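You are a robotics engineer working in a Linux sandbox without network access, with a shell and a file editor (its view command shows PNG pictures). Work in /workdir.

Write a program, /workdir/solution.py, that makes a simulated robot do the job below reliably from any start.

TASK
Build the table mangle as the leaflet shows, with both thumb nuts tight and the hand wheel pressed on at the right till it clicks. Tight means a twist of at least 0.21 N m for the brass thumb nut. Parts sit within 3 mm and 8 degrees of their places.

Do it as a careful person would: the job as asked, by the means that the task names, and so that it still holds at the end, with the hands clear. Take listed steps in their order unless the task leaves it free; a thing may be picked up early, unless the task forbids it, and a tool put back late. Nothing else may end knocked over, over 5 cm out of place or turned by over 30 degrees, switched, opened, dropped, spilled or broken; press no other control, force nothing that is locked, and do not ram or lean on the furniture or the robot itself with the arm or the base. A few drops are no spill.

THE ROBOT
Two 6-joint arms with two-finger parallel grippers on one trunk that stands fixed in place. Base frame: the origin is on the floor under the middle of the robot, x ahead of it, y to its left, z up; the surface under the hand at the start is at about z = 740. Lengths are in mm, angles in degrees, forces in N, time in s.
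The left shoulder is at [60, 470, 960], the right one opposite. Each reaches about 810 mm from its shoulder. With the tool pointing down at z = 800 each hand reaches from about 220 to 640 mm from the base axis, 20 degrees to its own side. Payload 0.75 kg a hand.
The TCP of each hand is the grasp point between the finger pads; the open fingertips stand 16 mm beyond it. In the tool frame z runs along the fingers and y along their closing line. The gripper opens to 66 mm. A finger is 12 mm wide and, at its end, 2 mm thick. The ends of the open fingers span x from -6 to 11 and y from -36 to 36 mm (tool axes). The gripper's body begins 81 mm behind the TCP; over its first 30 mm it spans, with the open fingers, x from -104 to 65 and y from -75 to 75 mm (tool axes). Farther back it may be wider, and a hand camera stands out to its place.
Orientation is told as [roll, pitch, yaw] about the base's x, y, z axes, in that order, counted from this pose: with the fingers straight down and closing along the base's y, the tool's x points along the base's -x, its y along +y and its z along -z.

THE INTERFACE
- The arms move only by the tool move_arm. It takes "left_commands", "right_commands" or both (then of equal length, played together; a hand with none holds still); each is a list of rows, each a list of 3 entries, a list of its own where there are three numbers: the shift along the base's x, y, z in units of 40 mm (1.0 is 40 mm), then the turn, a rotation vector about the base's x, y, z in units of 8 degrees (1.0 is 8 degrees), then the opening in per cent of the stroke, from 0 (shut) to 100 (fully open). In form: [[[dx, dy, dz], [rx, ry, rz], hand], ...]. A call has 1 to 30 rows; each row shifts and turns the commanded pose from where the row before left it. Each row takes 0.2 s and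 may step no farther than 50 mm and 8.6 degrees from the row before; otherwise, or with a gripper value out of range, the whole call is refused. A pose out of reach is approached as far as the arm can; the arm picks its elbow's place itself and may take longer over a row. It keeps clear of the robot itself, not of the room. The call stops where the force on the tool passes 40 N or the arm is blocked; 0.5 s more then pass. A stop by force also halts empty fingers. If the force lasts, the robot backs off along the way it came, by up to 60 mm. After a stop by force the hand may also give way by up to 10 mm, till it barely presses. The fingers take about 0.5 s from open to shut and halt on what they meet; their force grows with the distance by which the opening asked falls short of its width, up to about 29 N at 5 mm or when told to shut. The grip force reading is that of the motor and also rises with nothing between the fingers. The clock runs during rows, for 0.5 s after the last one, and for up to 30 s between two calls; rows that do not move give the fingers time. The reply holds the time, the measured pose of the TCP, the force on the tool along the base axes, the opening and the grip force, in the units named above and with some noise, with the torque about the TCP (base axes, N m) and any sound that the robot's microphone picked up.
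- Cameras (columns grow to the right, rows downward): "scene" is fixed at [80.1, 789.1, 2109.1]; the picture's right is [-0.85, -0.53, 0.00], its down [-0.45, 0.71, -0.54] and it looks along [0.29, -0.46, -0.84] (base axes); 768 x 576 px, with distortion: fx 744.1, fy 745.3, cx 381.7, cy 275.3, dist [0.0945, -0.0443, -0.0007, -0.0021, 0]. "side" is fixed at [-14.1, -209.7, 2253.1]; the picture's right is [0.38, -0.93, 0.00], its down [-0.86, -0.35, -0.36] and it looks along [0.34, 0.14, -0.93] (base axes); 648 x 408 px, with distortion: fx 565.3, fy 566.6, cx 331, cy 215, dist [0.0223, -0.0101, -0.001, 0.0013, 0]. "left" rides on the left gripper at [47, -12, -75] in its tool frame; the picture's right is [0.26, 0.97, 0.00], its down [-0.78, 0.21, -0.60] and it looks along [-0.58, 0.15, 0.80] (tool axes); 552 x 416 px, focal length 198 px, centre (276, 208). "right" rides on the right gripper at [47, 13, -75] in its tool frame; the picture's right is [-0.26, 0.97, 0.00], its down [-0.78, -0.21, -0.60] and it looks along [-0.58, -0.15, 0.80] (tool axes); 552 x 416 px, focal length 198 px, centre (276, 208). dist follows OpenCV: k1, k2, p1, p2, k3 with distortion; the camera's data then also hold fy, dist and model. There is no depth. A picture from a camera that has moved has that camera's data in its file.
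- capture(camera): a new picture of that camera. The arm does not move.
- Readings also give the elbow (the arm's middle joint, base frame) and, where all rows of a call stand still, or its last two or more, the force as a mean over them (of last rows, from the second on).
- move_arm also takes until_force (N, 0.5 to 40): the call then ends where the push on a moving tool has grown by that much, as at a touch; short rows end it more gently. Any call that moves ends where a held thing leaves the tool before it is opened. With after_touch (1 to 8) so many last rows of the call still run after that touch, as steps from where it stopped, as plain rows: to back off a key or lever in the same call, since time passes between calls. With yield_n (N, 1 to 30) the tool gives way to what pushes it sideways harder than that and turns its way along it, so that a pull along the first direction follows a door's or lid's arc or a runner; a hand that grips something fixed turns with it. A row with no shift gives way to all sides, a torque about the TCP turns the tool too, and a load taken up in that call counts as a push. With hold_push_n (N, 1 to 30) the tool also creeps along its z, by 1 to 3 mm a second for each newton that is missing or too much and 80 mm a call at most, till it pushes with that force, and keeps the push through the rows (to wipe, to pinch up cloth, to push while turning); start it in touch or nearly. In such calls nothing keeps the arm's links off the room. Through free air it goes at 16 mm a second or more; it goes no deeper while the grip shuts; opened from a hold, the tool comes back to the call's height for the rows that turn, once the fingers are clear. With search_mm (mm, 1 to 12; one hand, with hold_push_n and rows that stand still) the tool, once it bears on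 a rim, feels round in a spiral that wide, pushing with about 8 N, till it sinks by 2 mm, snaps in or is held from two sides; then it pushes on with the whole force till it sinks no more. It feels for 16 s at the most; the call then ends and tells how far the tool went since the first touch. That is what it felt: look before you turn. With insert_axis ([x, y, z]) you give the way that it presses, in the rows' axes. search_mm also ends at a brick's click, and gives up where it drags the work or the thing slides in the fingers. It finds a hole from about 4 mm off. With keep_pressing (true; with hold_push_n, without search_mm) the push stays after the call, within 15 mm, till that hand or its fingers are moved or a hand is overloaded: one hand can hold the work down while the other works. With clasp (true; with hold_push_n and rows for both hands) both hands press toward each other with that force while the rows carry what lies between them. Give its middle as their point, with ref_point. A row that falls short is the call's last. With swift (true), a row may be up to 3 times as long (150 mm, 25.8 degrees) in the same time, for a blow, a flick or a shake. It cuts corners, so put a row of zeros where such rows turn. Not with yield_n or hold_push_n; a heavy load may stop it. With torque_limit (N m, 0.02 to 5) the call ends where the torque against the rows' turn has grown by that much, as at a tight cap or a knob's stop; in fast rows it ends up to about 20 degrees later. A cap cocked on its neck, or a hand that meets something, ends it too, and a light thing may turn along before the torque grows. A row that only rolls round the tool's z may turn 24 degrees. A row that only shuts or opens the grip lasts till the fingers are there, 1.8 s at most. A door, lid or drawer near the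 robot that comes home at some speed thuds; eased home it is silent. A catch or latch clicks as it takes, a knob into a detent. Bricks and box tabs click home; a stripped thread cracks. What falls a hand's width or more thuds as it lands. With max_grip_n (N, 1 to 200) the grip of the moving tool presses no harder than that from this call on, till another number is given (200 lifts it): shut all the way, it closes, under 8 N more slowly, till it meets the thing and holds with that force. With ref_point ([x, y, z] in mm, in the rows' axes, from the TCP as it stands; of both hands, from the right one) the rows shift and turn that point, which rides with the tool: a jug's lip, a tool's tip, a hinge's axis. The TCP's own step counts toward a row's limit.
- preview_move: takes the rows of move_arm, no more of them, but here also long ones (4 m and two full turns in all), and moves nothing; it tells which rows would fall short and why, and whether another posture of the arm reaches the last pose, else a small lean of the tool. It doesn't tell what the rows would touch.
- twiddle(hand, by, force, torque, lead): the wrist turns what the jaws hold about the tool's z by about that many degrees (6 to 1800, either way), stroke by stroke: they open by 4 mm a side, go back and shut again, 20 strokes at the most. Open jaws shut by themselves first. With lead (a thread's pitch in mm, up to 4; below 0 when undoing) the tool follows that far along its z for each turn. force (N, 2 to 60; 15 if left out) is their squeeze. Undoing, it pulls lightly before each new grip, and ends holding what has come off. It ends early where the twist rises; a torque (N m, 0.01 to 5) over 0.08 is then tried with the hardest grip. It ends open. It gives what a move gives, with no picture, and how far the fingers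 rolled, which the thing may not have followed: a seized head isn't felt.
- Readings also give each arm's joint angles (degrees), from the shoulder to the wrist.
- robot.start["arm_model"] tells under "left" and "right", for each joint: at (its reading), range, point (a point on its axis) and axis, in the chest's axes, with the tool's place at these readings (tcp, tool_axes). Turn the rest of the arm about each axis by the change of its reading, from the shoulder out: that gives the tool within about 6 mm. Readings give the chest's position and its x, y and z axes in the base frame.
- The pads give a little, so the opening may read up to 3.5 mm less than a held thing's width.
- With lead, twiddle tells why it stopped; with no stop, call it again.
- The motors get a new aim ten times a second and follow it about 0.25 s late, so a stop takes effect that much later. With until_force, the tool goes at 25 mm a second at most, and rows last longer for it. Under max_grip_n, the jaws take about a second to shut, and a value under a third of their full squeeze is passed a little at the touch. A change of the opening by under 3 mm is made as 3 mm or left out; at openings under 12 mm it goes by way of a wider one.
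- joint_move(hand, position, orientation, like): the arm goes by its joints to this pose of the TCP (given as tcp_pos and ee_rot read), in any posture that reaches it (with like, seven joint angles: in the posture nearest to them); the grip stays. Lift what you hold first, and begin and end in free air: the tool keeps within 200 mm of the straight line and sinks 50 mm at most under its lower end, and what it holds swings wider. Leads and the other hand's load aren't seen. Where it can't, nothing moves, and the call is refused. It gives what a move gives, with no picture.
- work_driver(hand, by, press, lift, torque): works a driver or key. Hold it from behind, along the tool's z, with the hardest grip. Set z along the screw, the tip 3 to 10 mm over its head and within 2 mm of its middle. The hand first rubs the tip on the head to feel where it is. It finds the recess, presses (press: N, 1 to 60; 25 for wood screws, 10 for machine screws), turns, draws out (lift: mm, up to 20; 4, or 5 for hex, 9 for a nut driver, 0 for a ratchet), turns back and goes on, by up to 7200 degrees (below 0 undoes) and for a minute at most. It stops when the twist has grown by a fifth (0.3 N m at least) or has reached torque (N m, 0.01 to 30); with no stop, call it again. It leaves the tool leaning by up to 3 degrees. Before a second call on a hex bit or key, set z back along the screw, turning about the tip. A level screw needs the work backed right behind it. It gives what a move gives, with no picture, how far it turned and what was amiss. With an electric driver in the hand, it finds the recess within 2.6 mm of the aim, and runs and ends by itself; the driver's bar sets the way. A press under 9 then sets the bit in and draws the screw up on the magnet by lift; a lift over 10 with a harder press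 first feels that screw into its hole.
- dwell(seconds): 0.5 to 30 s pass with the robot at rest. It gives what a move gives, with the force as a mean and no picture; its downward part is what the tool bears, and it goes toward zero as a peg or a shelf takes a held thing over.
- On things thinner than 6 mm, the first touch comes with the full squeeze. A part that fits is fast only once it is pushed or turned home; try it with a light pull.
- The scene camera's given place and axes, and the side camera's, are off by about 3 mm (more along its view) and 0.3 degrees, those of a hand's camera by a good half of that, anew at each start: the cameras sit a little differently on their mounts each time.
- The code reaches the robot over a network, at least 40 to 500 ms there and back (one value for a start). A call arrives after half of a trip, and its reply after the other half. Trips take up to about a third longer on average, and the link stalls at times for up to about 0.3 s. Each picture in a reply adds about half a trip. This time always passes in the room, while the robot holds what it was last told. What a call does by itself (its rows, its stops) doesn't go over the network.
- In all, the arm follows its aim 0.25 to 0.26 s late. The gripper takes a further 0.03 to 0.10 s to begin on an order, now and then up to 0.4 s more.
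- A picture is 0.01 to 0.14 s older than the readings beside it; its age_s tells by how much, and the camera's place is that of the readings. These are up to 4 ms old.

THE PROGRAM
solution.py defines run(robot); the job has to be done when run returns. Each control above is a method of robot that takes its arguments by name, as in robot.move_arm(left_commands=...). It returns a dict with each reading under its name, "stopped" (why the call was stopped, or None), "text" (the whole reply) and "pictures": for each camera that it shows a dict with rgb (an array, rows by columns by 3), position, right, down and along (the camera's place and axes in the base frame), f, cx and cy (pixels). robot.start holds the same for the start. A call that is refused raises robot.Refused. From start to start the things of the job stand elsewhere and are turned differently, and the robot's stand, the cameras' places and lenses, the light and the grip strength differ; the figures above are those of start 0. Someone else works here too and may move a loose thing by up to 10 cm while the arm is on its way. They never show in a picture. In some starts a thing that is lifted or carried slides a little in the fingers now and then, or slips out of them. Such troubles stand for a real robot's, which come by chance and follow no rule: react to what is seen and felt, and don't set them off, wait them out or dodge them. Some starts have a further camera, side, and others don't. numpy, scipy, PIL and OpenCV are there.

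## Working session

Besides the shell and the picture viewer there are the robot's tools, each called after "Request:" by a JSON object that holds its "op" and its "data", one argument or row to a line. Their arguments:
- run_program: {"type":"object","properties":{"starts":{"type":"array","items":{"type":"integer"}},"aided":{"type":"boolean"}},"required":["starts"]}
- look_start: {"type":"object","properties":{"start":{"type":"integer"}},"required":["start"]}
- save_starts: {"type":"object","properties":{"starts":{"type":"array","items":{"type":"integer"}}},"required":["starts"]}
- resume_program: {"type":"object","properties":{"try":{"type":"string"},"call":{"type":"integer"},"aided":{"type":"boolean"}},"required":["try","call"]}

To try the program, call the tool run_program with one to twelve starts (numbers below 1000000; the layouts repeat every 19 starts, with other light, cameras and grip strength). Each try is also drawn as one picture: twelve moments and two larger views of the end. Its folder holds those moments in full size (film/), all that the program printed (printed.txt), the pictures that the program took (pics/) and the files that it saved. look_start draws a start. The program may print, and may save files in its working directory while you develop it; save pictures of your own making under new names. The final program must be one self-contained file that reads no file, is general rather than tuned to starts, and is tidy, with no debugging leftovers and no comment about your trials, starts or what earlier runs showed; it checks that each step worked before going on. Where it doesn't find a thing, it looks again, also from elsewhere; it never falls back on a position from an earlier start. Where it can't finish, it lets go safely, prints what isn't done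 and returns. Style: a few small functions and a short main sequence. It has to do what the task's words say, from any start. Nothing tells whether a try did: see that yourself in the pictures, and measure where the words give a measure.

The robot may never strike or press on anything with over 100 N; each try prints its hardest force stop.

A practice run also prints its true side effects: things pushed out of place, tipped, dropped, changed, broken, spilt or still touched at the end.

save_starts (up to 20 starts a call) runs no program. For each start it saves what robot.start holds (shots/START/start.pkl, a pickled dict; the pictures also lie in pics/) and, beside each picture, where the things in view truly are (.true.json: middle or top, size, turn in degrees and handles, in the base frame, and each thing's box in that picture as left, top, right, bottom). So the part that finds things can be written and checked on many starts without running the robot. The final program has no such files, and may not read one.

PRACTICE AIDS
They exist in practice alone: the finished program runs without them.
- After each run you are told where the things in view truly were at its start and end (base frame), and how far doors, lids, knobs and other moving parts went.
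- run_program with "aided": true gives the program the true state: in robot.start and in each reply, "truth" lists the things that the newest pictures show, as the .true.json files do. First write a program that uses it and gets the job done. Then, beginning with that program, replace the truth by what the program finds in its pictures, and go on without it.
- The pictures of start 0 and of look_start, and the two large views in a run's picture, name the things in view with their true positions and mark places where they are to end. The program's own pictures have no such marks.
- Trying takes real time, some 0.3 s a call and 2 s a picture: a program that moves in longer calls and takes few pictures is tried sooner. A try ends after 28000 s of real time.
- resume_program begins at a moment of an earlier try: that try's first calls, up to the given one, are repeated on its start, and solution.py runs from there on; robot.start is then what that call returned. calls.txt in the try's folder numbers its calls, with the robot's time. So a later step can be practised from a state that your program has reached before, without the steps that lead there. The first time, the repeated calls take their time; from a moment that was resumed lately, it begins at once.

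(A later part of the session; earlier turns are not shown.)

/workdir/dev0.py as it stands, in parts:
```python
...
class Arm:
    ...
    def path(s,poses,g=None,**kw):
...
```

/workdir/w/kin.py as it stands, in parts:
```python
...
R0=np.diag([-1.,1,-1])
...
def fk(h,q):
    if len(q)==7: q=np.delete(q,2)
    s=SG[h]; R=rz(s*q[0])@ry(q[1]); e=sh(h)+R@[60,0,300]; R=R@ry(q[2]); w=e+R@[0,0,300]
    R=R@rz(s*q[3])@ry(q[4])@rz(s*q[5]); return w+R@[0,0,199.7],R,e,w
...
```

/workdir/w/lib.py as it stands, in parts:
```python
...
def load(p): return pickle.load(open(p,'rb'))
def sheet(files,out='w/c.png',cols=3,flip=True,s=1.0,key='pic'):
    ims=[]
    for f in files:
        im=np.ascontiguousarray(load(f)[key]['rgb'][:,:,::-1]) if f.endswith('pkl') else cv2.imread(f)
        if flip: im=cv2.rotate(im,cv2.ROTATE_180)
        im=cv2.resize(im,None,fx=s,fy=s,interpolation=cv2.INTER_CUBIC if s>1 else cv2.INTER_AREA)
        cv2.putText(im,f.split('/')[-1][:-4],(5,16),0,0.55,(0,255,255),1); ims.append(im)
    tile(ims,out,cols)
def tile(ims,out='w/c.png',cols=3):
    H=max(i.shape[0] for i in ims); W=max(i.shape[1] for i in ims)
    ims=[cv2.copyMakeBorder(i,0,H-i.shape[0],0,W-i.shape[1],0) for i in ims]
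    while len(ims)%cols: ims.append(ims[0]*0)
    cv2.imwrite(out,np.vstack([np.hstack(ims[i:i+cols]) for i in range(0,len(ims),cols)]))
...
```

```bash
cd /workdir; grep -v '^$' runs/008_start2/printed.txt | cut -c1-600; python -c "
import sys; sys.path.insert(0,'w')
from lib import *; from kin import *
np.set_printoptions(precision=2,suppress=True,linewidth=200)
L=load('runs/008_start2/log.pkl')
for tag,qc,r in L:
    if tag[0]==2 and tag[1]=='tri': continue
    q=np.delete(r['left_joint angles'],2); print(tag,r['t'],qc-q,r['left_ft_force'])
"
```

```text
[29.4 11.1 87.7  0.1 71.2 -0.6]
[ 51.9  60.5  17.9 -46.9  66.   57.5]
[  8.4  10.7 119.5  -0.   49.7   8.4]
STOP t: 92.3
left_tcp_pos: [588.5, 223.1, 904.6]
left_ee_rot: [6.1, -26.9, -4.6]
left_ft_force: [2.4, -1.4, -2.1]
left_wrist_torque: [-0.01, -0.09, 0.18]
left_grip_width: 66.0
left_grip_force: 0.2
left_joint angles: [30.8, 35.5, 0.0, 71.6, -21.6, 53.2, 37.7]
left_elbow: [251.0, 355.9, 1170.0]
right_tcp_pos: [329.5, -125.2, 1039.6]
right_ee_rot: [-0.6, 0.6, 0.3]
right_ft_force: [-0.3, 0.6, -0.3]
right_wrist_torque: [-0.01, -0.06, 0.01]
right_grip_width: 66.0
right_grip_force: 0.0
right_joint angles: [51.9, 16.2, 0.0, 72.4, 0.1, 92.4, 51.6]
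right_elbow: [147.1, -358.9, 1231.9]
left joints allow a turn about the tool's z of: [210.0, -130.0]
chest position: [-0.0, 0.1, 960.1]
chest axes: [[1.0, 0.0001, -0.0001], [-0.0001, 1.0, 0.0001], [0.0001, -0.0001, 1.0]]
stops so far: 1, the hardest at 49 N
stopped in row 11 (left hand): the force on the tool passed its limit at 49 N (the readings are from after the stop); the commanded pose is now the measured one
t: 133.6
left_tcp_pos: [589.7, 223.2, 901.3]
left_ee_rot: [6.7, -26.2, -5.4]
left_ft_force: [1.3, -0.8, -0.2]
left_wrist_torque: [-0.02, -0.04, 0.0]
left_grip_width: 66.0
left_grip_force: 0.1
left_joint angles: [30.7, 36.2, 0.0, 70.7, -21.3, 53.8, 36.6]
left_elbow: [254.1, 354.9, 1167.0]
right_tcp_pos: [329.2, -125.0, 1039.7]
right_ee_rot: [-0.6, 0.6, 0.4]
right_ft_force: [0.5, -0.7, 0.3]
right_wrist_torque: [0.01, -0.01, -0.01]
right_grip_width: 66.0
right_grip_force: 0.0
right_joint angles: [52.0, 16.2, 0.0, 72.3, 0.1, 92.4, 51.6]
right_elbow: [147.1, -358.9, 1231.9]
left joints allow a turn about the tool's z of: [210.0, -130.0]
chest position: [-0.1, -0.0, 960.2]
chest axes: [[1.0, 0.0, 0.0], [0.0, 1.0, 0.0], [0.0, 0.0, 1.0]]
stops so far: 1, the hardest at 49 N
(0, 'tri') 3.6 [ 0.38 -1.09  0.54 -0.89 -0.95  0.65] [3.7, -1.9, 1.3]
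(0, 'tri') 4.4 [ 0.65 -0.72  0.44 -0.94 -0.45  0.9 ] [2.5, -2.0, 0.0]
(0, 'tri') 5.2 [ 0.53 -0.34  0.24 -0.69 -0.25  0.75] [2.2, -0.8, 0.5]
(0, 'tri') 6.1 [ 0.5   0.03  0.34 -0.74 -0.35  0.8 ] [2.1, -0.4, 1.0]
(0, 'tri') 6.9 [ 0.68  0.41  0.04 -0.79  0.05  0.95] [0.8, 0.3, 1.2]
(0, 'tri') 7.7 [ 0.43  0.16 -0.29 -1.12 -0.62  0.32] [-0.5, 0.5, -0.2]
(0, 'tri') 8.5 [ 0.48 -0.09 -0.62 -1.35 -0.88  0.89] [-2.1, 0.5, -1.3]
(0, 'tri') 9.3 [ 0.33 -0.34 -0.86 -1.19 -0.55  0.45] [-0.5, 0.1, -1.8]
(0, 'tri') 10.1 [ 0.28 -0.59 -0.69 -1.22 -0.82  0.82] [0.2, -0.6, -0.9]
(0, 'tri') 10.9 [ 0.23 -0.84 -0.82 -1.05 -0.58  0.59] [0.0, 0.4, -1.4]
(0, 'tri') 11.8 [ 0.48 -0.89 -0.86 -1.39 -0.55  0.65] [-0.5, 0.2, -0.9]
(0, 'tri') 12.6 [ 0.33 -1.04 -0.59 -1.32 -0.82  0.82] [0.9, -0.4, -1.6]
(0, 'tri') 13.4 [ 0.38 -1.19 -0.32 -1.25 -1.08  0.79] [0.8, -0.7, -1.6]
(0, 'tri') 14.2 [ 0.63 -1.04 -0.46 -1.59 -0.95  0.95] [0.4, 0.1, -1.7]
(0, 'tri') 15.1 [ 0.48 -1.19 -0.29 -1.62 -1.12  1.22] [0.4, 1.0, -0.5]
(0, 'tri') 15.9 [ 0.43 -1.14 -0.22 -1.45 -1.08  0.99] [-0.4, -0.4, -2.0]
(0, 'tri') 16.8 [ 0.38 -1.19 -0.16 -1.59 -1.15  0.85] [1.4, 0.0, -0.9]
(0, 'tri') 17.6 [ 0.63 -0.84  0.18 -1.25 -0.38  1.39] [1.6, -1.5, 0.1]
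(0, 'tri') 18.4 [ 0.58 -0.59  0.51 -1.02 -0.72  1.42] [2.2, -0.2, 0.3]
(0, 'tri') 19.2 [ 0.63 -0.34  0.54 -1.09 -0.55  1.05] [2.5, -1.2, 0.2]
(0, 'tri') 20.0 [ 0.88 -0.09  0.38 -1.15 -0.28  1.39] [1.5, -1.6, 0.7]
(0, 'tri') 20.8 [ 0.63  0.16  0.51 -0.92 -0.82  1.22] [0.3, -0.2, 0.9]
(0, 'tri') 21.6 [ 0.78  0.41  0.34 -0.99 -0.35  1.15] [1.1, -0.6, 1.8]
(0, 'tri') 22.5 [ 0.63  0.46  0.48 -1.05 -0.48  1.09] [-0.2, 0.3, 0.7]
(0, 'tri') 23.3 [ 0.78  0.41  0.51 -1.02 -0.62  1.22] [1.4, 0.2, 0.7]
(0, 'tri') 24.1 [ 0.73  0.56  0.14 -0.89 -0.35  1.15] [-0.9, -0.3, 0.2]
(0, 'tri') 24.9 [ 0.68  0.71 -0.02 -0.75 -0.08  1.19] [0.4, -0.2, 1.3]
(0, 'tri') 25.7 [ 0.83  0.56  0.21 -0.92 -0.22  1.32] [0.3, -0.4, 1.0]
(0, 'tri') 26.5 [ 0.68  0.61  0.24 -0.89 -0.15  0.75] [0.5, -0.2, 1.2]
(0, 'dwell') 29.1 [ 0.68  0.61  0.24 -0.89 -0.15  0.75] [0.8, -0.1, 0.8]
(0, 'dwell') 31.8 [ 0.68  0.61  0.24 -0.89 -0.15  0.75] [0.2, 0.4, 0.8]
(0, 'dwell') 34.4 [ 0.68  0.61  0.24 -0.89 -0.15  0.75] [0.6, -0.2, 1.3]
(0, 'jump') 35.6 [ 0.58 -0.99 -0.66 -1.59 -0.85  0.85] [-0.1, 0.8, -1.2]
(0, 'hold') 36.4 [ 0.58 -0.99 -0.46 -1.39 -0.85  0.95] [-0.1, 0.1, -2.1]
(0, 'hold') 37.2 [ 0.58 -0.99 -0.46 -1.39 -0.85  0.95] [-0.8, -0.4, -1.6]
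(0, 'dither') 43.8 [ 0.48 -0.19 -0.16 -1.19 -0.35  1.05] [-0.3, -0.2, -0.2]
(1, 'tri') 47.8 [ 0.    3.79 -8.08  0.39  3.34 -2.38] [-1.4, 1.7, 0.7]
(1, 'tri') 48.6 [ 0.18  2.87 -6.38  0.74  2.84 -1.73] [-2.4, 4.2, -0.3]
(1, 'tri') 49.5 [ 0.15  3.04 -6.28  0.79  3.14 -1.68] [-0.8, 2.0, 0.0]
(1, 'tri') 50.4 [ 0.13  2.52 -5.88  0.34  2.64 -1.53] [-2.4, 4.9, -1.1]
(1, 'tri') 51.2 [ 0.3   2.99 -6.68  0.59  3.14 -1.68] [-1.9, 1.8, -1.0]
(1, 'tri') 52.2 [-0.05  2.74 -7.72  0.45  3.47 -2.21] [3.3, -4.2, 0.4]
(1, 'tri') 53.3 [ 0.    2.39 -8.35  0.72  3.71 -2.24] [-0.9, 1.0, -0.1]
(1, 'tri') 54.3 [-0.05  2.04 -7.28  0.39  2.94 -2.18] [0.1, -0.9, -0.4]
(1, 'tri') 55.2 [-0.1   1.59 -7.02  0.45  2.87 -2.11] [-1.0, 0.7, -1.6]
(1, 'tri') 56.0 [-0.05  1.94 -7.95  0.62  3.51 -2.64] [5.2, -6.6, 0.0]
(1, 'tri') 56.9 [ 0.1   1.89 -7.78  0.39  3.34 -2.38] [0.8, -1.1, -0.6]
(1, 'tri') 57.9 [ 0.15  1.84 -7.92  0.45  3.37 -2.21] [-0.9, 0.2, -1.5]
(1, 'tri') 58.9 [ 0.1   2.49 -8.95  0.82  3.81 -2.94] [1.7, -1.2, -1.4]
(1, 'tri') 59.7 [-0.05  2.04 -7.78  0.69  3.04 -2.48] [-0.5, 1.6, -0.7]
(1, 'tri') 60.5 [ 0.1   1.79 -7.62  0.65  3.27 -2.61] [3.5, -5.3, 0.0]
(1, 'tri') 61.4 [ 0.05  1.34 -6.95  0.52  2.91 -1.94] [0.1, 1.3, -0.6]
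(1, 'tri') 62.2 [ 0.1   1.89 -7.58  0.49  3.14 -2.48] [-0.1, -0.4, -1.5]
(1, 'tri') 63.0 [ 0.35  2.24 -6.85  0.82  2.91 -1.94] [2.1, -2.6, 1.0]
(1, 'tri') 63.8 [ 0.3   1.89 -4.52  0.15  1.87 -1.01] [-3.0, 3.0, -0.5]
(1, 'tri') 64.6 [ 0.35  2.74 -6.98  0.69  3.04 -2.18] [1.4, -2.0, 0.3]
(1, 'tri') 65.4 [ 0.2   2.39 -5.55  0.52  2.31 -1.34] [-3.1, 3.3, -0.6]
(1, 'tri') 66.2 [ 0.35  3.04 -7.52  0.95  3.47 -2.41] [1.0, -0.6, 1.5]
(1, 'tri') 67.2 [ 0.3   3.09 -6.58  0.49  2.74 -1.68] [-2.5, 4.1, -0.9]
(1, 'tri') 68.0 [ 0.35  2.94 -6.45  0.32  2.91 -1.44] [-3.6, 4.2, -0.8]
(1, 'tri') 68.8 [ 0.3   3.09 -6.22  0.65  3.17 -1.71] [0.4, -0.8, 1.3]
(1, 'tri') 69.6 [ 0.25  3.44 -6.98  0.99  3.44 -2.28] [0.1, -0.6, 0.8]
(1, 'tri') 70.4 [ 0.2   2.89 -6.55  0.32  2.81 -1.64] [-2.8, 4.6, -0.9]
(1, 'tri') 71.2 [ 0.15  2.74 -6.32  0.75  2.77 -1.51] [-2.8, 2.5, 0.1]
(1, 'tri') 72.0 [ 0.3   2.99 -6.08  0.49  3.04 -1.38] [-2.2, 0.4, 0.0]
(1, 'dwell') 74.6 [ 0.3   3.09 -6.08  0.49  3.04 -1.48] [0.1, 1.2, 0.3]
(1, 'dwell') 77.2 [ 0.3   3.09 -6.08  0.49  3.04 -1.48] [-0.2, 1.2, 0.7]
(1, 'dwell') 79.9 [ 0.3   3.09 -6.08  0.49  3.04 -1.48] [-0.3, 1.0, -0.2]
(1, 'jump') 81.3 [ 0.2   1.29 -6.58  0.19  2.54 -1.88] [2.9, -4.9, 1.1]
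(1, 'hold') 82.1 [ 0.2   1.39 -6.78  0.49  2.74 -2.08] [4.4, -5.0, 0.5]
(1, 'hold') 82.9 [ 0.2   1.39 -6.78  0.49  2.74 -2.08] [4.5, -5.4, 0.8]
(1, 'dither') 89.6 [ 0.1   2.39 -7.88  0.99  3.34 -2.28] [-1.0, 2.0, -2.6]
(2, 'dwell') 118.8 [-20.53 -24.68  53.25  22.1   -6.07 -33.23] [29.0, -9.5, -9.2]
(2, 'dwell') 121.5 [-20.53 -24.68  53.25  22.1   -6.07 -33.23] [28.3, -8.6, -9.4]
(2, 'dwell') 124.1 [-20.53 -24.68  53.25  22.1   -6.07 -33.23] [28.0, -8.1, -8.2]
(2, 'jump') 125.3 [-24.03 -26.68  45.15  19.7   -3.37 -28.33] [-22.2, 1.4, 3.9]
(2, 'hold') 126.1 [-23.83 -26.68  45.25  20.9   -1.07 -26.83] [-1.4, -2.2, -2.7]
(2, 'hold') 126.9 [-23.83 -26.68  45.25  20.9   -1.07 -26.83] [-3.3, -3.5, -2.6]
(2, 'dither') 133.6 [-22.33 -25.48  48.85  21.3   -4.07 -28.23] [1.3, -0.8, -0.2]
```

```bash
cd /workdir; cat > solution.py <<'EOF'
import sys; sys.path.insert(0,'/workdir')
from dev0 import *
def run(robot):
    log=[]
    A=Arm(robot,'left')
    def rec(tag,q): log.append((tag,np.array(q),{k:v for k,v in A.r.items() if k not in('truth','pictures')}))
    def cmd(qs,tag):
        A.path([fk('left',q)[:2] for q in qs]); rec(tag,qs[-1])
    def jm(q,tag):
        p,R=fk('left',q)[:2]; e=Rot.from_matrix(R@R0.T).as_euler('xyz',degrees=True)
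        try:
            A.r=robot.joint_move(hand='left',position=list(map(float,p)),orientation=list(map(float,e)),like=list(map(float,np.insert(q,2,0)))); A.p,A.R=p,R; rec(tag,q); print(tag,A.r['text'][-300:])
        except robot.Refused as x: print('refused',x)
    q0=np.array([10,20,60,10,60,10.])
    jm(q0,'jm')
    cmd([q0],'hold')
    cmd([q0+2*np.ones(6)],'pre')
    for k in range(1,25): cmd([q0+2+.05*k],'fine')
    for k in range(1,5): cmd([q0+3.2+.5*k]*3,'coarse')
    q1=np.array([10,40,60,10,20,10.]); cmd([q0+(q1-q0)*t for t in np.linspace(0,1,8)[1:]],'to')
    q2=np.array([10,40,60,10,-30,10.]); cmd([q1+(q2-q1)*t for t in np.linspace(0,1,12)[1:]],'flip')
    q1=np.array([10,40,60,60,-20,40.]); cmd([q2+(q1-q2)*t for t in np.linspace(0,1,16)[1:]],'to')
    q2=np.array([10,40,60,20,30,80.]); cmd([q1+(q2-q1)*t for t in np.linspace(0,1,16)[1:]],'flip2')
    jm(np.array([10,40,60,0,-40,0.]),'jmflip')
    q0=np.array([10,45,40,0,40,0.]); jm(q0,'jm')
    for e in (34,30,27,24,22,20,18,15,12,8,4): cmd([[10,45+(40-e)/2,e,0,40+(40-e)/2,0]]*2,'reach'); print(e,A.r['stopped'],A.r['text'][-200:].split('\n')[-1])
    jm(np.array([10,55,14,0,50,0.]),'jm14')
    cmd([[10,55,14,0,50,0.]],'hold')
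    pickle.dump(log,open('log.pkl','wb'))
    print('\n'*3000)
EOF
```

```text
(no output)
```

Request:
{"op": "run_program", "data": {
  "starts": [2]
}}

```text
start 2: the program ran to its end; ended at 58 s after 50 calls; force stops 0; side effects: none; picture: runs/009_start2/film.png
truly, at the start (base frame, mm): drip pan middle [432.0, -233.0, 752.0], turned -96.0 degrees; wooden bearing middle [454.0, 224.0, 753.0], turned -104.0 degrees; pressure block middle [362.0, 75.0, 754.0], turned -111.0 degrees; rubber buffer middle [465.0, -19.0, 752.0], turned -100.0 degrees; wooden bearing middle [424.0, 84.0, 753.0], turned -110.0 degrees; pressure block middle [376.0, 20.0, 754.0], turned -120.0 degrees; rubber buffer middle [407.0, -96.0, 752.0], turned -81.0 degrees; grey roller middle [688.0, 433.0, 768.0], turned 163.0 degrees; cream roller middle [612.0, 472.0, 768.0], turned -17.0 degrees; top bar middle [505.0, 404.0, 753.0], turned -85.0 degrees; feed board middle [386.0, 424.0, 746.0], turned -99.0 degrees; brass thumb nut middle [539.0, -129.0, 748.0], turned -105.0 degrees; brass thumb nut middle [543.0, -191.0, 748.0], turned -85.0 degrees; hand wheel middle [631.0, -172.0, 757.0], turned -84.0 degrees
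truly, at the end (base frame, mm): drip pan middle [432.0, -233.0, 752.0], turned -96.0 degrees; wooden bearing middle [454.0, 224.0, 753.0], turned -104.0 degrees; pressure block middle [362.0, 75.0, 754.0], turned -111.0 degrees; rubber buffer middle [465.0, -19.0, 752.0], turned -100.0 degrees; wooden bearing middle [424.0, 84.0, 753.0], turned -110.0 degrees; pressure block middle [376.0, 20.0, 754.0], turned -120.0 degrees; rubber buffer middle [407.0, -96.0, 752.0], turned -81.0 degrees; grey roller middle [688.0, 433.0, 768.0], turned 163.0 degrees; cream roller middle [612.0, 472.0, 768.0], turned -17.0 degrees; top bar middle [505.0, 404.0, 753.0], turned -85.0 degrees; feed board middle [386.0, 424.0, 746.0], turned -99.0 degrees; brass thumb nut middle [539.0, -129.0, 748.0], turned -105.0 degrees; brass thumb nut middle [543.0, -191.0, 748.0], turned -85.0 degrees; hand wheel middle [631.0, -172.0, 757.0], turned -84.0 degrees; roller rest middle [652.0, 460.0, 748.0], turned -108.0 degrees
```

```bash
cd /workdir; grep -v '^$' runs/009_start2/printed.txt | grep -v '^chest\|^right\|^left' | cut -c1-400; python -c "
import sys; sys.path.insert(0,'w')
from lib import *; from kin import *
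np.set_printoptions(precision=2,suppress=True,linewidth=200)
L=load('runs/009_start2/log.pkl')
for tag,qc,r in L:
    q=np.delete(r['left_joint angles'],2); print(tag,r['t'],qc-q,fk('left',qc)[0]-r['left_tcp_pos'],r['left_tcp_pos'])
"
```

```text
jm : [0.2, 0.3, 0.7]
jmflip [0.0, 0.1, -0.7]
jm ce: [0.2, 0.5, 0.3]
34 None chest axes: [[1.0, 0.0, 0.0], [0.0, 1.0, 0.0], [0.0, 0.0, 1.0]]
30 None chest axes: [[1.0, 0.0, 0.0], [0.0, 1.0, 0.0], [0.0, 0.0, 1.0]]
27 None chest axes: [[1.0, 0.0, 0.0], [0.0, 1.0, 0.0], [0.0, 0.0, 1.0]]
24 None chest axes: [[1.0, 0.0, 0.0], [0.0, 1.0, 0.0], [0.0, 0.0, 1.0]]
22 None chest axes: [[1.0, 0.0, 0.0], [0.0, 1.0, 0.0], [0.0, 0.0, 1.0]]
20 None chest axes: [[1.0, 0.0, 0.0], [0.0, 1.0, 0.0], [0.0, 0.0, 1.0]]
18 None chest axes: [[1.0, 0.0, 0.0], [0.0, 1.0, 0.0], [0.0, 0.0, 1.0]]
15 None chest axes: [[1.0, 0.0, 0.0], [0.0, 1.0, 0.0], [0.0, 0.0, 1.0]]
12 None chest axes: [[1.0, 0.0, 0.0], [0.0, 1.0, 0.0], [0.0, 0.0, 1.0]]
8 None chest axes: [[1.0, 0.0, 0.0], [0.0, 1.0, 0.0], [0.0, 0.0, 1.0]]
4 None chest axes: [[1.0, 0.0, 0.0], [0.0, 1.0, 0.0], [0.0, 0.0, 1.0]]
jm14 0.1, -0.3, -0.5]
jm 1.8 [ 0.2 -0.4 -0.7  0.3 -0.1 -0.5] [ 0.28 -2.5   9.29] [628.0, 341.8, 1113.8]
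hold 2.6 [ 0.1 -0.4 -0.7  0.3 -0.1 -0.5] [ 0.48 -1.9   9.09] [627.8, 341.2, 1114.0]
pre 3.6 [ 0.1 -0.5  0.4  0.1 -0.2  0.1] [-1.41 -0.96  2.61] [618.8, 315.0, 1082.7]
fine 4.4 [ 0.15 -0.45 -0.05  0.15 -0.05  0.05] [-0.93 -1.87  5.49] [618.0, 315.3, 1078.9]
fine 5.2 [ 0.1 -0.4 -0.5  0.2  0.3  0. ] [-0.75 -1.79  7.06] [617.5, 314.6, 1076.4]
fine 6.1 [ 0.15 -0.45 -0.45  0.15  0.15 -0.05] [-0.28 -2.01  7.14] [616.7, 314.2, 1075.4]
fine 6.9 [ 0.1 -0.5 -0.4  0.2 -0.2 -0.1] [-0.01 -2.03  8.42] [616.1, 313.6, 1073.2]
fine 7.7 [ 0.15 -0.55 -0.35  0.25 -0.35 -0.05] [ 0.26 -2.74  8.9 ] [615.5, 313.7, 1071.8]
fine 8.5 [ 0.2 -0.5 -0.3  0.3 -0.3 -0.1] [ 0.03 -3.06  7.98] [615.4, 313.4, 1071.8]
fine 9.3 [ 0.05 -0.45 -0.25  0.35  0.05 -0.15] [-0.6  -1.97  6.56] [615.7, 311.7, 1072.3]
fine 10.1 [ 0.1 -0.4 -0.2  0.  -0.1  0.2] [-0.04 -1.18  5.64] [614.8, 310.3, 1072.3]
fine 10.9 [ 0.15 -0.35 -0.15 -0.05 -0.05  0.25] [-0.18 -1.69  5.02] [614.6, 310.2, 1072.0]
fine 11.8 [ 0.2 -0.4 -0.1  0.2  0.   0.1] [-0.82 -2.31  5.31] [614.9, 310.2, 1070.8]
fine 12.6 [ 0.25 -0.45 -0.05  0.25  0.05  0.05] [-1.17 -2.72  4.89] [614.9, 310.0, 1070.3]
fine 13.4 [ 0.2 -0.4 -0.4  0.3  0.3  0.1] [-0.91 -3.13  6.38] [614.3, 309.8, 1067.9]
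fine 14.2 [ 0.25 -0.45 -0.35  0.25  0.25 -0.05] [-1.46 -3.54  6.27] [614.5, 309.6, 1067.1]
fine 15.1 [ 0.3 -0.4 -0.3  0.   0.1  0.1] [-1.01 -3.04  6.25] [613.7, 308.5, 1066.2]
fine 15.9 [ 0.35 -0.35 -0.25  0.05  0.15  0.15] [-1.37 -3.45  5.24] [613.7, 308.3, 1066.3]
fine 17.0 [ 0.1 -0.4 -0.3  0.2  0.   0.1] [-0.32 -2.16  6.33] [612.3, 306.4, 1064.3]
fine 17.8 [ 0.15 -0.45 -0.25  0.25 -0.05  0.05] [-0.18 -2.17  6.43] [611.8, 305.8, 1063.3]
fine 18.6 [ 0.1 -0.4 -0.2  0.3  0.  -0.1] [-0.44 -2.17  5.42] [611.7, 305.2, 1063.4]
fine 19.4 [ 0.05 -0.35 -0.15  0.35  0.05 -0.05] [-0.5  -1.88  4.41] [611.4, 304.3, 1063.5]
fine 20.2 [ 0.1 -0.6 -0.2  0.3 -0.4 -0.1] [-0.07 -2.08  8.11] [610.6, 303.9, 1058.9]
fine 21.0 [ 0.15 -0.55 -0.15  0.35 -0.35 -0.15] [-0.24 -2.68  7.3 ] [610.4, 303.9, 1058.8]
fine 21.9 [ 0.1 -0.5 -0.1  0.4 -0.1 -0.2] [-0.8  -2.48  6.4 ] [610.6, 303.1, 1058.8]
fine 22.7 [ 0.15 -0.45 -0.15 -0.05 -0.05  0.05] [-0.28 -1.49  6.1 ] [609.7, 301.5, 1058.2]
fine 23.5 [ 0.2 -0.4 -0.1  0.   0.   0.2] [-0.55 -1.89  5.2 ] [609.6, 301.3, 1058.2]
coarse 24.7 [ 0.  -0.3 -0.2  0.1  0.1  0. ] [-0.11 -0.75  3.85] [605.3, 294.2, 1050.6]
coarse 25.9 [ 0.2 -0.4 -0.1  0.2  0.  -0.1] [-0.48 -2.72  4.81] [601.6, 290.3, 1040.8]
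coarse 27.1 [ 0.2 -0.4  0.2  0.4 -0.1  0.2] [-1.36 -2.5   3.09] [598.2, 284.3, 1033.8]
coarse 28.3 [ 0.1 -0.5  0.3  0.2 -0.1 -0.1] [-1.45 -1.79  2.99] [593.8, 277.9, 1025.3]
to 30.8 [ 0.1 -0.3 -0.9 -0.6 -0.6  0.5] [ 3.16 -1.31 11.82] [751.4, 336.8, 988.5]
flip 33.6 [ 0.1 -0.5 -0.8 -0.1 -0.5 -0.2] [-2.22 -1.14 14.76] [775.9, 362.9, 1151.2]
to 37.3 [ 0.1 -0.6 -0.6 -0.9 -0.3  1.1] [-0.57 -0.54 14.  ] [784.8, 402.9, 1086.2]
flip2 40.9 [ 0.  -0.9  0.   0.2 -0.2 -0.2] [ 0.28 -0.75 11.32] [731.6, 317.6, 965.4]
jmflip 43.1 [ 0.  -0.9 -0.1 -0.3 -0.6 -0.1] [-4.46 -0.5  14.2 ] [760.9, 347.7, 1184.8]
jm 45.4 [ 0.  -0.7 -0.6  0.3 -0.3 -0.2] [ 0.71 -1.21 13.91] [765.4, 346.7, 1027.4]
reach 46.5 [ 0.  -0.7 -0.5  0.2 -0.4 -0.2] [ 0.76 -0.98 13.66] [772.0, 345.3, 1029.7]
reach 47.5 [ 0.  -0.2 -1.5  0.2  0.1 -0.2] [ 0.96 -0.91 14.12] [775.4, 344.6, 1030.3]
reach 48.5 [ 0.  -0.5 -0.9  0.2 -0.2 -0.2] [ 0.61 -1.01 13.67] [778.0, 344.3, 1031.4]
reach 49.5 [ 0.  -0.6 -0.8  0.2 -0.2 -0.2] [ 0.28 -1.04 13.97] [780.2, 344.0, 1031.6]
reach 50.5 [ 0.  -0.7 -0.7  0.2 -0.2 -0.2] [ 0.02 -1.02 14.53] [781.5, 343.8, 1031.3]
reach 51.5 [ 0.  -1.3  0.5  0.2 -0.9 -0.2] [-0.32 -0.97 14.23] [782.7, 343.6, 1031.8]
reach 52.5 [ 0.  -0.3 -1.4  0.2  0.1 -0.2] [ 0.37 -1.1  14.26] [782.7, 343.6, 1031.9]
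reach 53.6 [ 0.1 -0.1 -1.8  0.2  0.4 -0.2] [-0.11 -1.32 14.05] [783.9, 343.7, 1032.2]
reach 54.6 [ 0.1  1.4 -4.8  0.2  1.9 -0.2] [ 0.22 -1.38 14.01] [783.9, 343.7, 1032.2]
reach 55.6 [ 0.1  3.4 -8.8  0.2  3.9 -0.2] [ 0.06 -1.35 13.73] [783.9, 343.7, 1032.2]
reach 56.6 [  0.1   5.4 -12.8   0.2   5.9  -0.2] [-0.78 -1.21 13.21] [783.9, 343.7, 1032.2]
jm14 57.5 [ 0.  -2.4 -1.4  0.1 -0.1  0.1] [-4.07  0.09 41.72] [787.8, 342.3, 1051.9]
hold 58.3 [ 0.  -2.4 -1.3  0.1 -0.1  0.1] [-4.17  0.19 40.42] [787.9, 342.2, 1053.2]
```

```bash
cd /workdir; python -c "
import sys; sys.path.insert(0,'w')
from lib import *; from kin import *
np.set_printoptions(precision=2,suppress=True,linewidth=200)
L=load('runs/009_start2/log.pkl')
for tag,qc,r in L[:32]:
    p,R=fk('left',qc)[:2]; e=Rot.from_matrix(R@R0.T).as_euler('xyz',degrees=True)
    print(tag,p,e,r['left_ee_rot'],r['left_joint angles'],r['left_elbow'])
print(L[1][2]['text'])
"; head -c 1500 runs/009_start2/calls.txt
```

```text
jm [ 628.28  339.3  1123.09] [-20.31 -36.58   8.63] [-19.8, -35.4, 8.9] [9.8, 20.4, 0.0, 60.7, 9.7, 60.1, 10.5] [218.2, 443.0, 1221.0]
hold [ 628.28  339.3  1123.09] [-20.31 -36.58   8.63] [-19.9, -35.4, 8.9] [9.9, 20.4, 0.0, 60.7, 9.7, 60.1, 10.5] [218.1, 442.1, 1221.1]
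pre [ 617.39  314.04 1085.31] [-21.34 -29.6    8.1 ] [-21.1, -29.4, 8.0] [11.9, 22.5, 0.0, 61.6, 11.9, 62.2, 11.9] [226.1, 435.0, 1213.8]
fine [ 617.07  313.43 1084.39] [-21.36 -29.43   8.09] [-21.0, -29.0, 8.1] [11.9, 22.5, 0.0, 62.1, 11.9, 62.1, 12.0] [226.1, 435.0, 1213.8]
fine [ 616.75  312.81 1083.46] [-21.38 -29.25   8.07] [-20.9, -28.8, 8.1] [12.0, 22.5, 0.0, 62.6, 11.9, 61.8, 12.1] [226.1, 435.0, 1213.8]
fine [ 616.42  312.19 1082.54] [-21.4  -29.08   8.06] [-21.0, -28.4, 8.2] [12.0, 22.6, 0.0, 62.6, 12.0, 62.0, 12.2] [226.1, 435.0, 1213.8]
fine [ 616.09  311.57 1081.62] [-21.42 -28.9    8.04] [-20.8, -27.9, 8.0] [12.1, 22.7, 0.0, 62.6, 12.0, 62.4, 12.3] [226.9, 434.1, 1214.0]
fine [ 615.76  310.96 1080.7 ] [-21.44 -28.73   8.03] [-20.7, -27.7, 7.9] [12.1, 22.8, 0.0, 62.6, 12.0, 62.6, 12.3] [227.1, 434.0, 1213.0]
fine [ 615.43  310.34 1079.78] [-21.46 -28.56   8.01] [-20.8, -27.6, 8.0] [12.1, 22.8, 0.0, 62.6, 12.0, 62.6, 12.4] [227.1, 434.0, 1213.0]
fine [ 615.1   309.73 1078.86] [-21.47 -28.38   8.  ] [-20.9, -27.8, 8.0] [12.3, 22.8, 0.0, 62.6, 12.0, 62.3, 12.5] [227.1, 434.0, 1213.0]
fine [ 614.76  309.12 1077.94] [-21.49 -28.21   7.98] [-21.2, -27.6, 7.9] [12.3, 22.8, 0.0, 62.6, 12.4, 62.5, 12.2] [227.1, 434.0, 1213.0]
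fine [ 614.42  308.51 1077.02] [-21.51 -28.03   7.96] [-21.2, -27.5, 7.8] [12.3, 22.8, 0.0, 62.6, 12.5, 62.5, 12.2] [227.1, 434.0, 1213.0]
fine [ 614.08  307.89 1076.11] [-21.53 -27.86   7.95] [-21.0, -27.5, 7.9] [12.3, 22.9, 0.0, 62.6, 12.3, 62.5, 12.4] [227.8, 433.0, 1213.1]
fine [ 613.73  307.28 1075.19] [-21.55 -27.68   7.93] [-21.1, -27.4, 8.0] [12.3, 23.0, 0.0, 62.6, 12.3, 62.5, 12.5] [227.8, 433.0, 1213.1]
fine [ 613.39  306.67 1074.28] [-21.56 -27.51   7.92] [-21.0, -27.2, 7.9] [12.4, 23.0, 0.0, 63.0, 12.3, 62.3, 12.5] [227.8, 433.0, 1213.1]
fine [ 613.04  306.06 1073.37] [-21.58 -27.33   7.9 ] [-21.1, -27.0, 8.1] [12.4, 23.1, 0.0, 63.0, 12.4, 62.4, 12.7] [227.8, 433.0, 1213.1]
fine [ 612.69  305.46 1072.45] [-21.6  -27.16   7.88] [-21.3, -26.6, 8.1] [12.4, 23.1, 0.0, 63.0, 12.7, 62.6, 12.6] [228.9, 433.1, 1212.1]
fine [ 612.33  304.85 1071.54] [-21.61 -26.98   7.87] [-21.3, -26.6, 8.1] [12.4, 23.1, 0.0, 63.0, 12.7, 62.6, 12.6] [228.9, 433.1, 1212.1]
fine [ 611.98  304.24 1070.63] [-21.63 -26.81   7.85] [-21.1, -26.3, 7.8] [12.7, 23.2, 0.0, 63.1, 12.6, 62.8, 12.7] [229.2, 432.0, 1212.1]
fine [ 611.62  303.63 1069.73] [-21.65 -26.63   7.84] [-21.1, -26.1, 7.8] [12.7, 23.3, 0.0, 63.1, 12.6, 62.9, 12.8] [229.2, 432.0, 1212.1]
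fine [ 611.26  303.03 1068.82] [-21.66 -26.46   7.82] [-21.2, -26.0, 7.9] [12.8, 23.3, 0.0, 63.1, 12.6, 62.9, 13.0] [229.2, 432.0, 1212.1]
fine [ 610.9   302.42 1067.91] [-21.68 -26.28   7.8 ] [-21.2, -26.0, 7.9] [12.9, 23.3, 0.0, 63.1, 12.6, 62.9, 13.0] [229.1, 431.1, 1211.7]
fine [ 610.53  301.82 1067.01] [-21.69 -26.11   7.79] [-21.0, -25.1, 7.8] [12.9, 23.6, 0.0, 63.2, 12.7, 63.4, 13.1] [230.0, 431.0, 1211.0]
fine [ 610.16  301.22 1066.1 ] [-21.71 -25.93   7.77] [-21.1, -25.0, 7.8] [12.9, 23.6, 0.0, 63.2, 12.7, 63.4, 13.2] [230.0, 431.0, 1211.0]
fine [ 609.8   300.62 1065.2 ] [-21.72 -25.76   7.75] [-21.2, -25.2, 7.9] [13.0, 23.6, 0.0, 63.2, 12.7, 63.2, 13.3] [230.0, 431.0, 1211.0]
fine [ 609.42  300.01 1064.3 ] [-21.74 -25.58   7.74] [-21.4, -24.9, 7.8] [13.0, 23.6, 0.0, 63.3, 13.2, 63.2, 13.1] [230.0, 431.0, 1211.0]
fine [ 609.05  299.41 1063.4 ] [-21.75 -25.41   7.72] [-21.5, -24.9, 7.7] [13.0, 23.6, 0.0, 63.3, 13.2, 63.2, 13.0] [230.0, 431.0, 1211.0]
coarse [ 605.19  293.45 1054.45] [-21.88 -23.66   7.55] [-21.7, -23.4, 7.6] [13.7, 24.0, 0.0, 63.9, 13.6, 63.6, 13.7] [231.1, 427.9, 1210.0]
coarse [ 601.12  287.58 1045.61] [-21.99 -21.91   7.38] [-21.6, -21.5, 7.6] [14.0, 24.6, 0.0, 64.3, 14.0, 64.2, 14.3] [233.9, 426.9, 1208.0]
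coarse [ 596.84  281.8  1036.89] [-22.07 -20.16   7.21] [-21.5, -20.1, 7.0] [14.5, 25.1, 0.0, 64.5, 14.3, 64.8, 14.5] [234.9, 425.1, 1206.1]
coarse [ 592.35  276.11 1028.29] [-22.13 -18.41   7.04] [-21.9, -18.2, 7.2] [15.1, 25.7, 0.0, 64.9, 15.0, 65.3, 15.3] [237.0, 422.0, 1205.0]
to [ 754.56  335.49 1000.32] [-32.59 -54.03  24.38] [-31.3, -52.5, 23.3] [9.9, 40.3, 0.0, 60.9, 10.6, 20.6, 9.5] [296.1, 428.9, 1150.1]
t: 2.6
left_tcp_pos: [627.8, 341.2, 1114.0]
left_ee_rot: [-19.9, -35.4, 8.9]
left_ft_force: [-0.1, 0.1, 0.9]
left_mean force: [-0.4, 0.31, -0.11]
left_wrist_torque: [0.05, 0.07, -0.02]
left_grip_width: 66.0
left_grip_force: 0.0
left_joint angles: [9.9, 20.4, 0.0, 60.7, 9.7, 60.1, 10.5]
left_elbow: [218.1, 442.1, 1221.1]
right_tcp_pos: [329.4, -125.2, 1039.7]
right_ee_rot: [-0.6, 0.6, 0.3]
right_ft_force: [1.1, -0.2, 0.2]
right_mean force: [0.26, 0.33, 0.07]
right_wrist_torque: [0.0, -0.04, -0.04]
right_grip_width: 66.0
right_grip_force: 0.1
right_joint angles: [52.0, 16.2, 0.0, 72.3, 0.1, 92.4, 51.6]
right_elbow: [147.1, -358.9, 1231.9]
left joints allow a turn about the tool's z of: [180.0, -160.0]
chest position: [-0.1, 0.1, 960.1]
chest axes: [[1.0, 0.0, 0.0], [0.0, 1.0, 0.0], [0.0, 0.0, 1.0]]
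1 1.8 s joint_move
2 2.6 s move_arm
3 3.6 s move_arm
4 4.4 s move_arm
5 5.2 s move_arm
6 6.1 s move_arm
7 6.9 s move_arm
8 7.7 s move_arm
9 8.5 s move_arm
10 9.3 s move_arm
11 10.1 s move_arm
12 10.9 s move_arm
13 11.8 s move_arm
14 12.6 s move_arm
15 13.4 s move_arm
16 14.2 s move_arm
17 15.1 s move_arm
18 15.9 s move_arm
19 17.0 s move_arm
20 17.8 s move_arm
21 18.6 s move_arm
22 19.4 s move_arm
23 20.2 s move_arm
24 21.0 s move_arm
25 21.9 s move_arm
26 22.7 s move_arm
27 23.5 s move_arm
28 24.7 s move_arm
29 25.9 s move_arm
30 27.1 s move_arm
31 28.3 s move_arm
32 30.8 s move_arm
33 33.6 s move_arm
34 37.3 s move_arm
35 40.9 s move_arm
36 43.1 s joint_move
37 45.4 s joint_move
38 46.5 s move_arm
39 47.5 s move_arm
40 48.5 s move_arm
41 49.5 s move_arm
42 50.5 s move_arm
43 51.5 s move_arm
44 52.5 s move_arm
45 53.6 s move_arm
46 54.6 s move_arm
47 55.6 s move_arm
48 56.6 s move_arm
49 57.5 s joint_move
50 58.3 s move_arm
```

```bash
cd /workdir; python -c "
import sys; sys.path.insert(0,'w')
from lib import *
def cr(k,x,y,w,h=None,S=420):
    im=cv2.rotate(np.ascontiguousarray(load(f'runs/005_start2/{k}.pkl')['pic']['rgb'][:,:,::-1]),cv2.ROTATE_180)
    im=(255*(im/255.)**.7).astype(np.uint8)
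    return cv2.resize(im[y-w:y+w,x-w:x+w],(S,S),interpolation=cv2.INTER_CUBIC)
tile([cr('l8',276,200,42),cr('l9',266,206,42),cr('l10',264,203,42),cr('r16',215,154,42),cr('l8',300,290,45),cr('r16',287,207,42),cr('r17',275,186,42),cr('r17',255,266,42)],'w/c.png',4)
sheet([f'runs/005_start2/{k}.pkl' for k in 'r8 r9 r10 r11 l2 l3'.split()],'w/c2.png',3,True,1.1)
"
```

```text
(no output)
```

View /workdir/w/c.png

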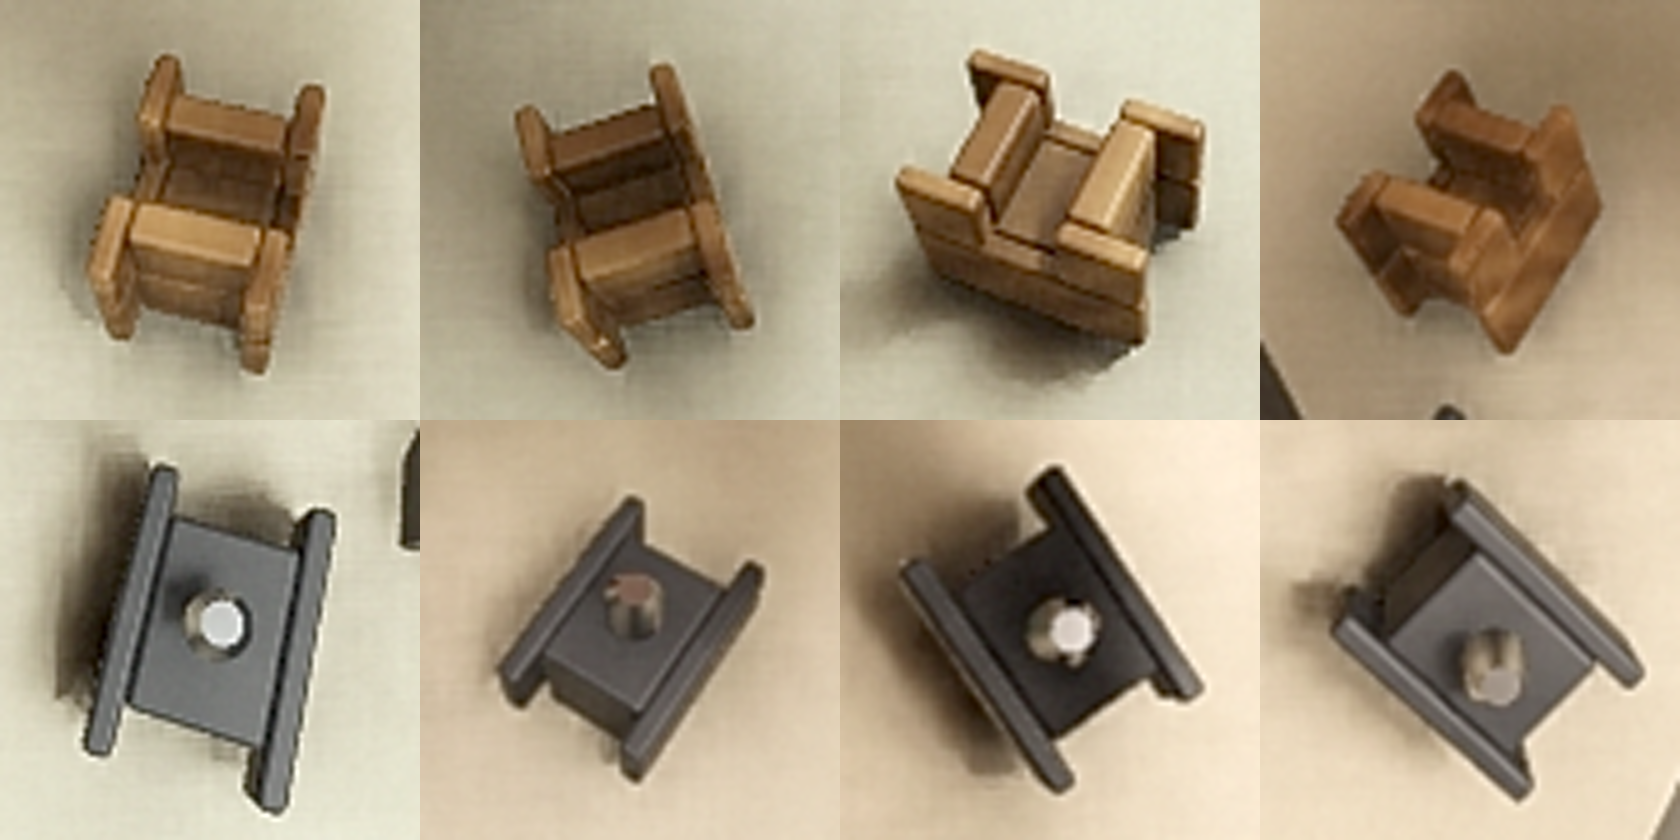

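View /workdir/w/c2.png

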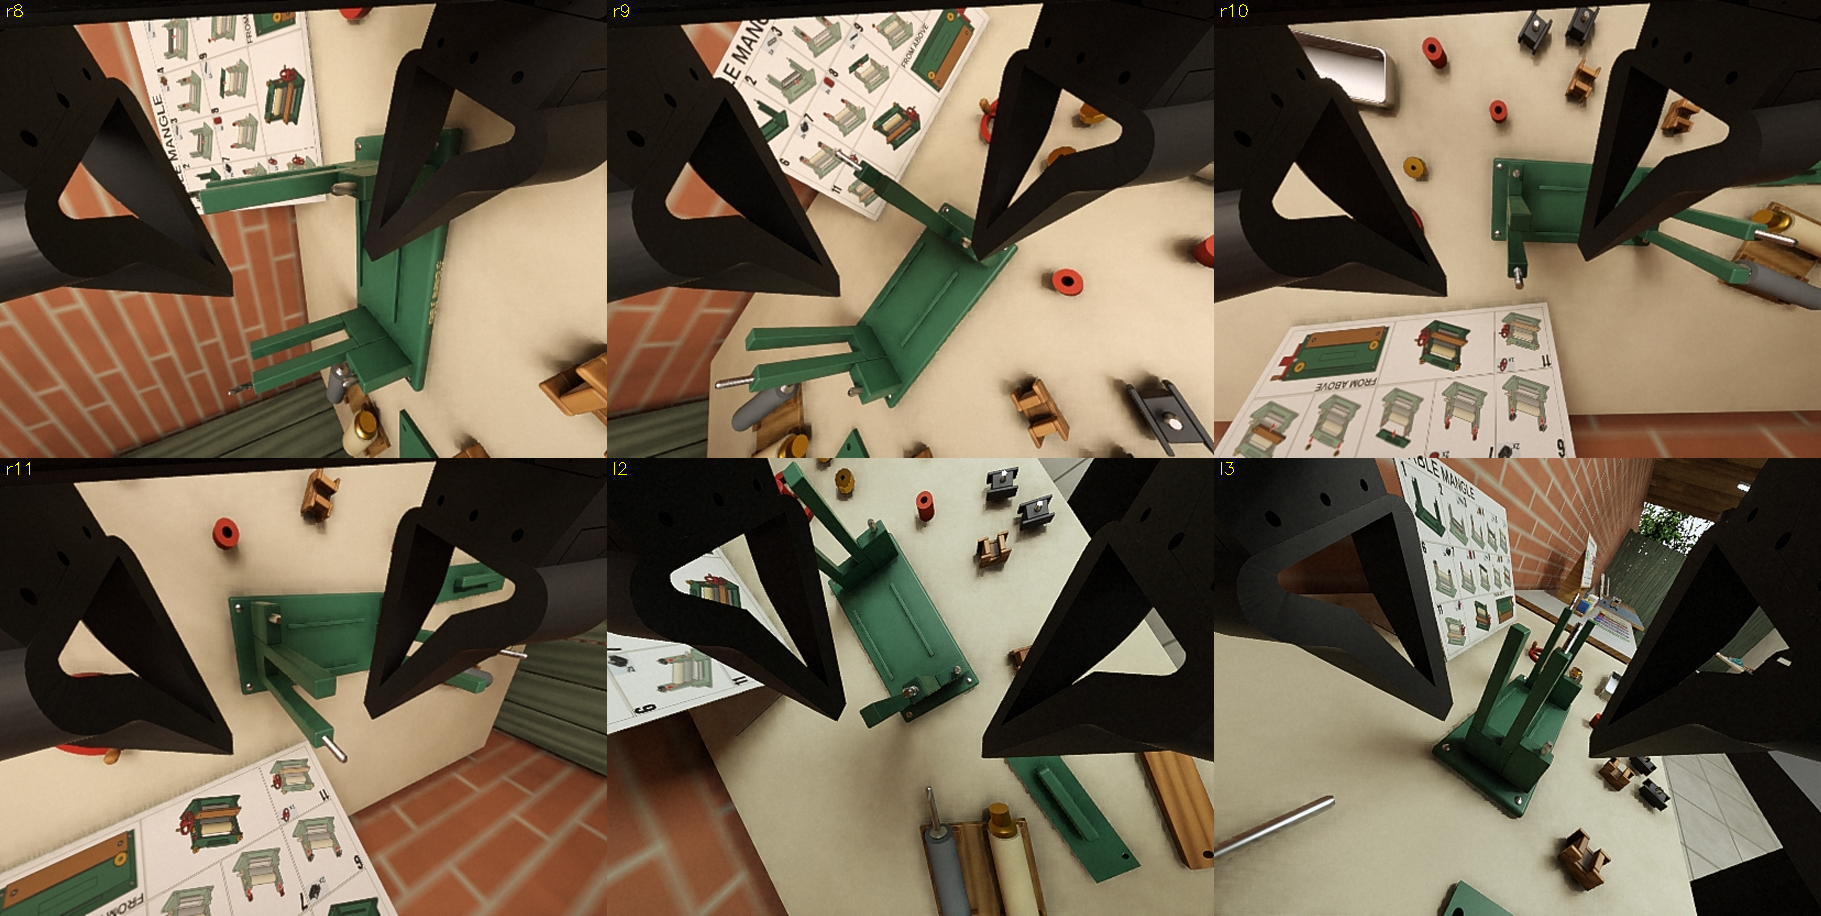

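```bash
cd /workdir; python -c "
import sys; sys.path.insert(0,'w')
from lib import *; from kin import *
np.set_printoptions(precision=2,suppress=True,linewidth=200)
L=load('runs/009_start2/log.pkl')[2:31]
Q=np.array([np.delete(r['left_joint angles'],2) for _,_,r in L])
def playfit(a,q):
    best=(9,)
    for u in np.arange(-1,1.5,.05):
        for w in (0,.1,.2,.3,.4,.6,.9,1.6):
            x=q[0]; e=[]
            for c,y in zip(a[1:],q[1:]): x=min(max(x,c-u),c-u+w); e.append(x-y)
            best=min(best,(np.sqrt(np.mean(np.square(e))),u,w))
    return best
for pr in (0,.5,1):
  for rr in (0,.1,.25,.5,1):
    A=[]
    for _,qc,r in L:
        p,R=fk('left',qc)[:2]; e=Rot.from_matrix(R@R0.T).as_euler('xyz',degrees=True)
        if pr: p=np.round(p/pr)*pr
        if rr: e=np.round(e/rr)*rr
        A.append(ik('left',p,rpy(*e)))
    A=np.array(A); print(pr,rr,np.array([playfit(A[:,j],Q[:,j])[0] for j in range(6)]))
"
```

```text
0 0 [0.08 0.07 0.17 0.13 0.18 0.12]
0 0.1 [0.08 0.06 0.17 0.15 0.17 0.13]
0 0.25 [0.1  0.07 0.2  0.2  0.2  0.21]
0 0.5 [0.1  0.09 0.14 0.22 0.2  0.22]
0 1 [0.11 0.14 0.38 0.24 0.3  0.25]
0.5 0 [0.07 0.08 0.15 0.13 0.19 0.12]
0.5 0.1 [0.07 0.07 0.14 0.15 0.17 0.13]
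0.5 0.25 [0.1  0.07 0.16 0.2  0.2  0.21]
0.5 0.5 [0.1  0.1  0.12 0.22 0.2  0.22]
0.5 1 [0.1  0.14 0.39 0.23 0.29 0.25]
1 0 [0.08 0.07 0.2  0.13 0.16 0.12]
1 0.1 [0.08 0.07 0.18 0.15 0.16 0.13]
1 0.25 [0.11 0.07 0.21 0.19 0.19 0.2 ]
1 0.5 [0.11 0.1  0.15 0.21 0.18 0.22]
1 1 [0.12 0.14 0.4  0.24 0.29 0.25]
```

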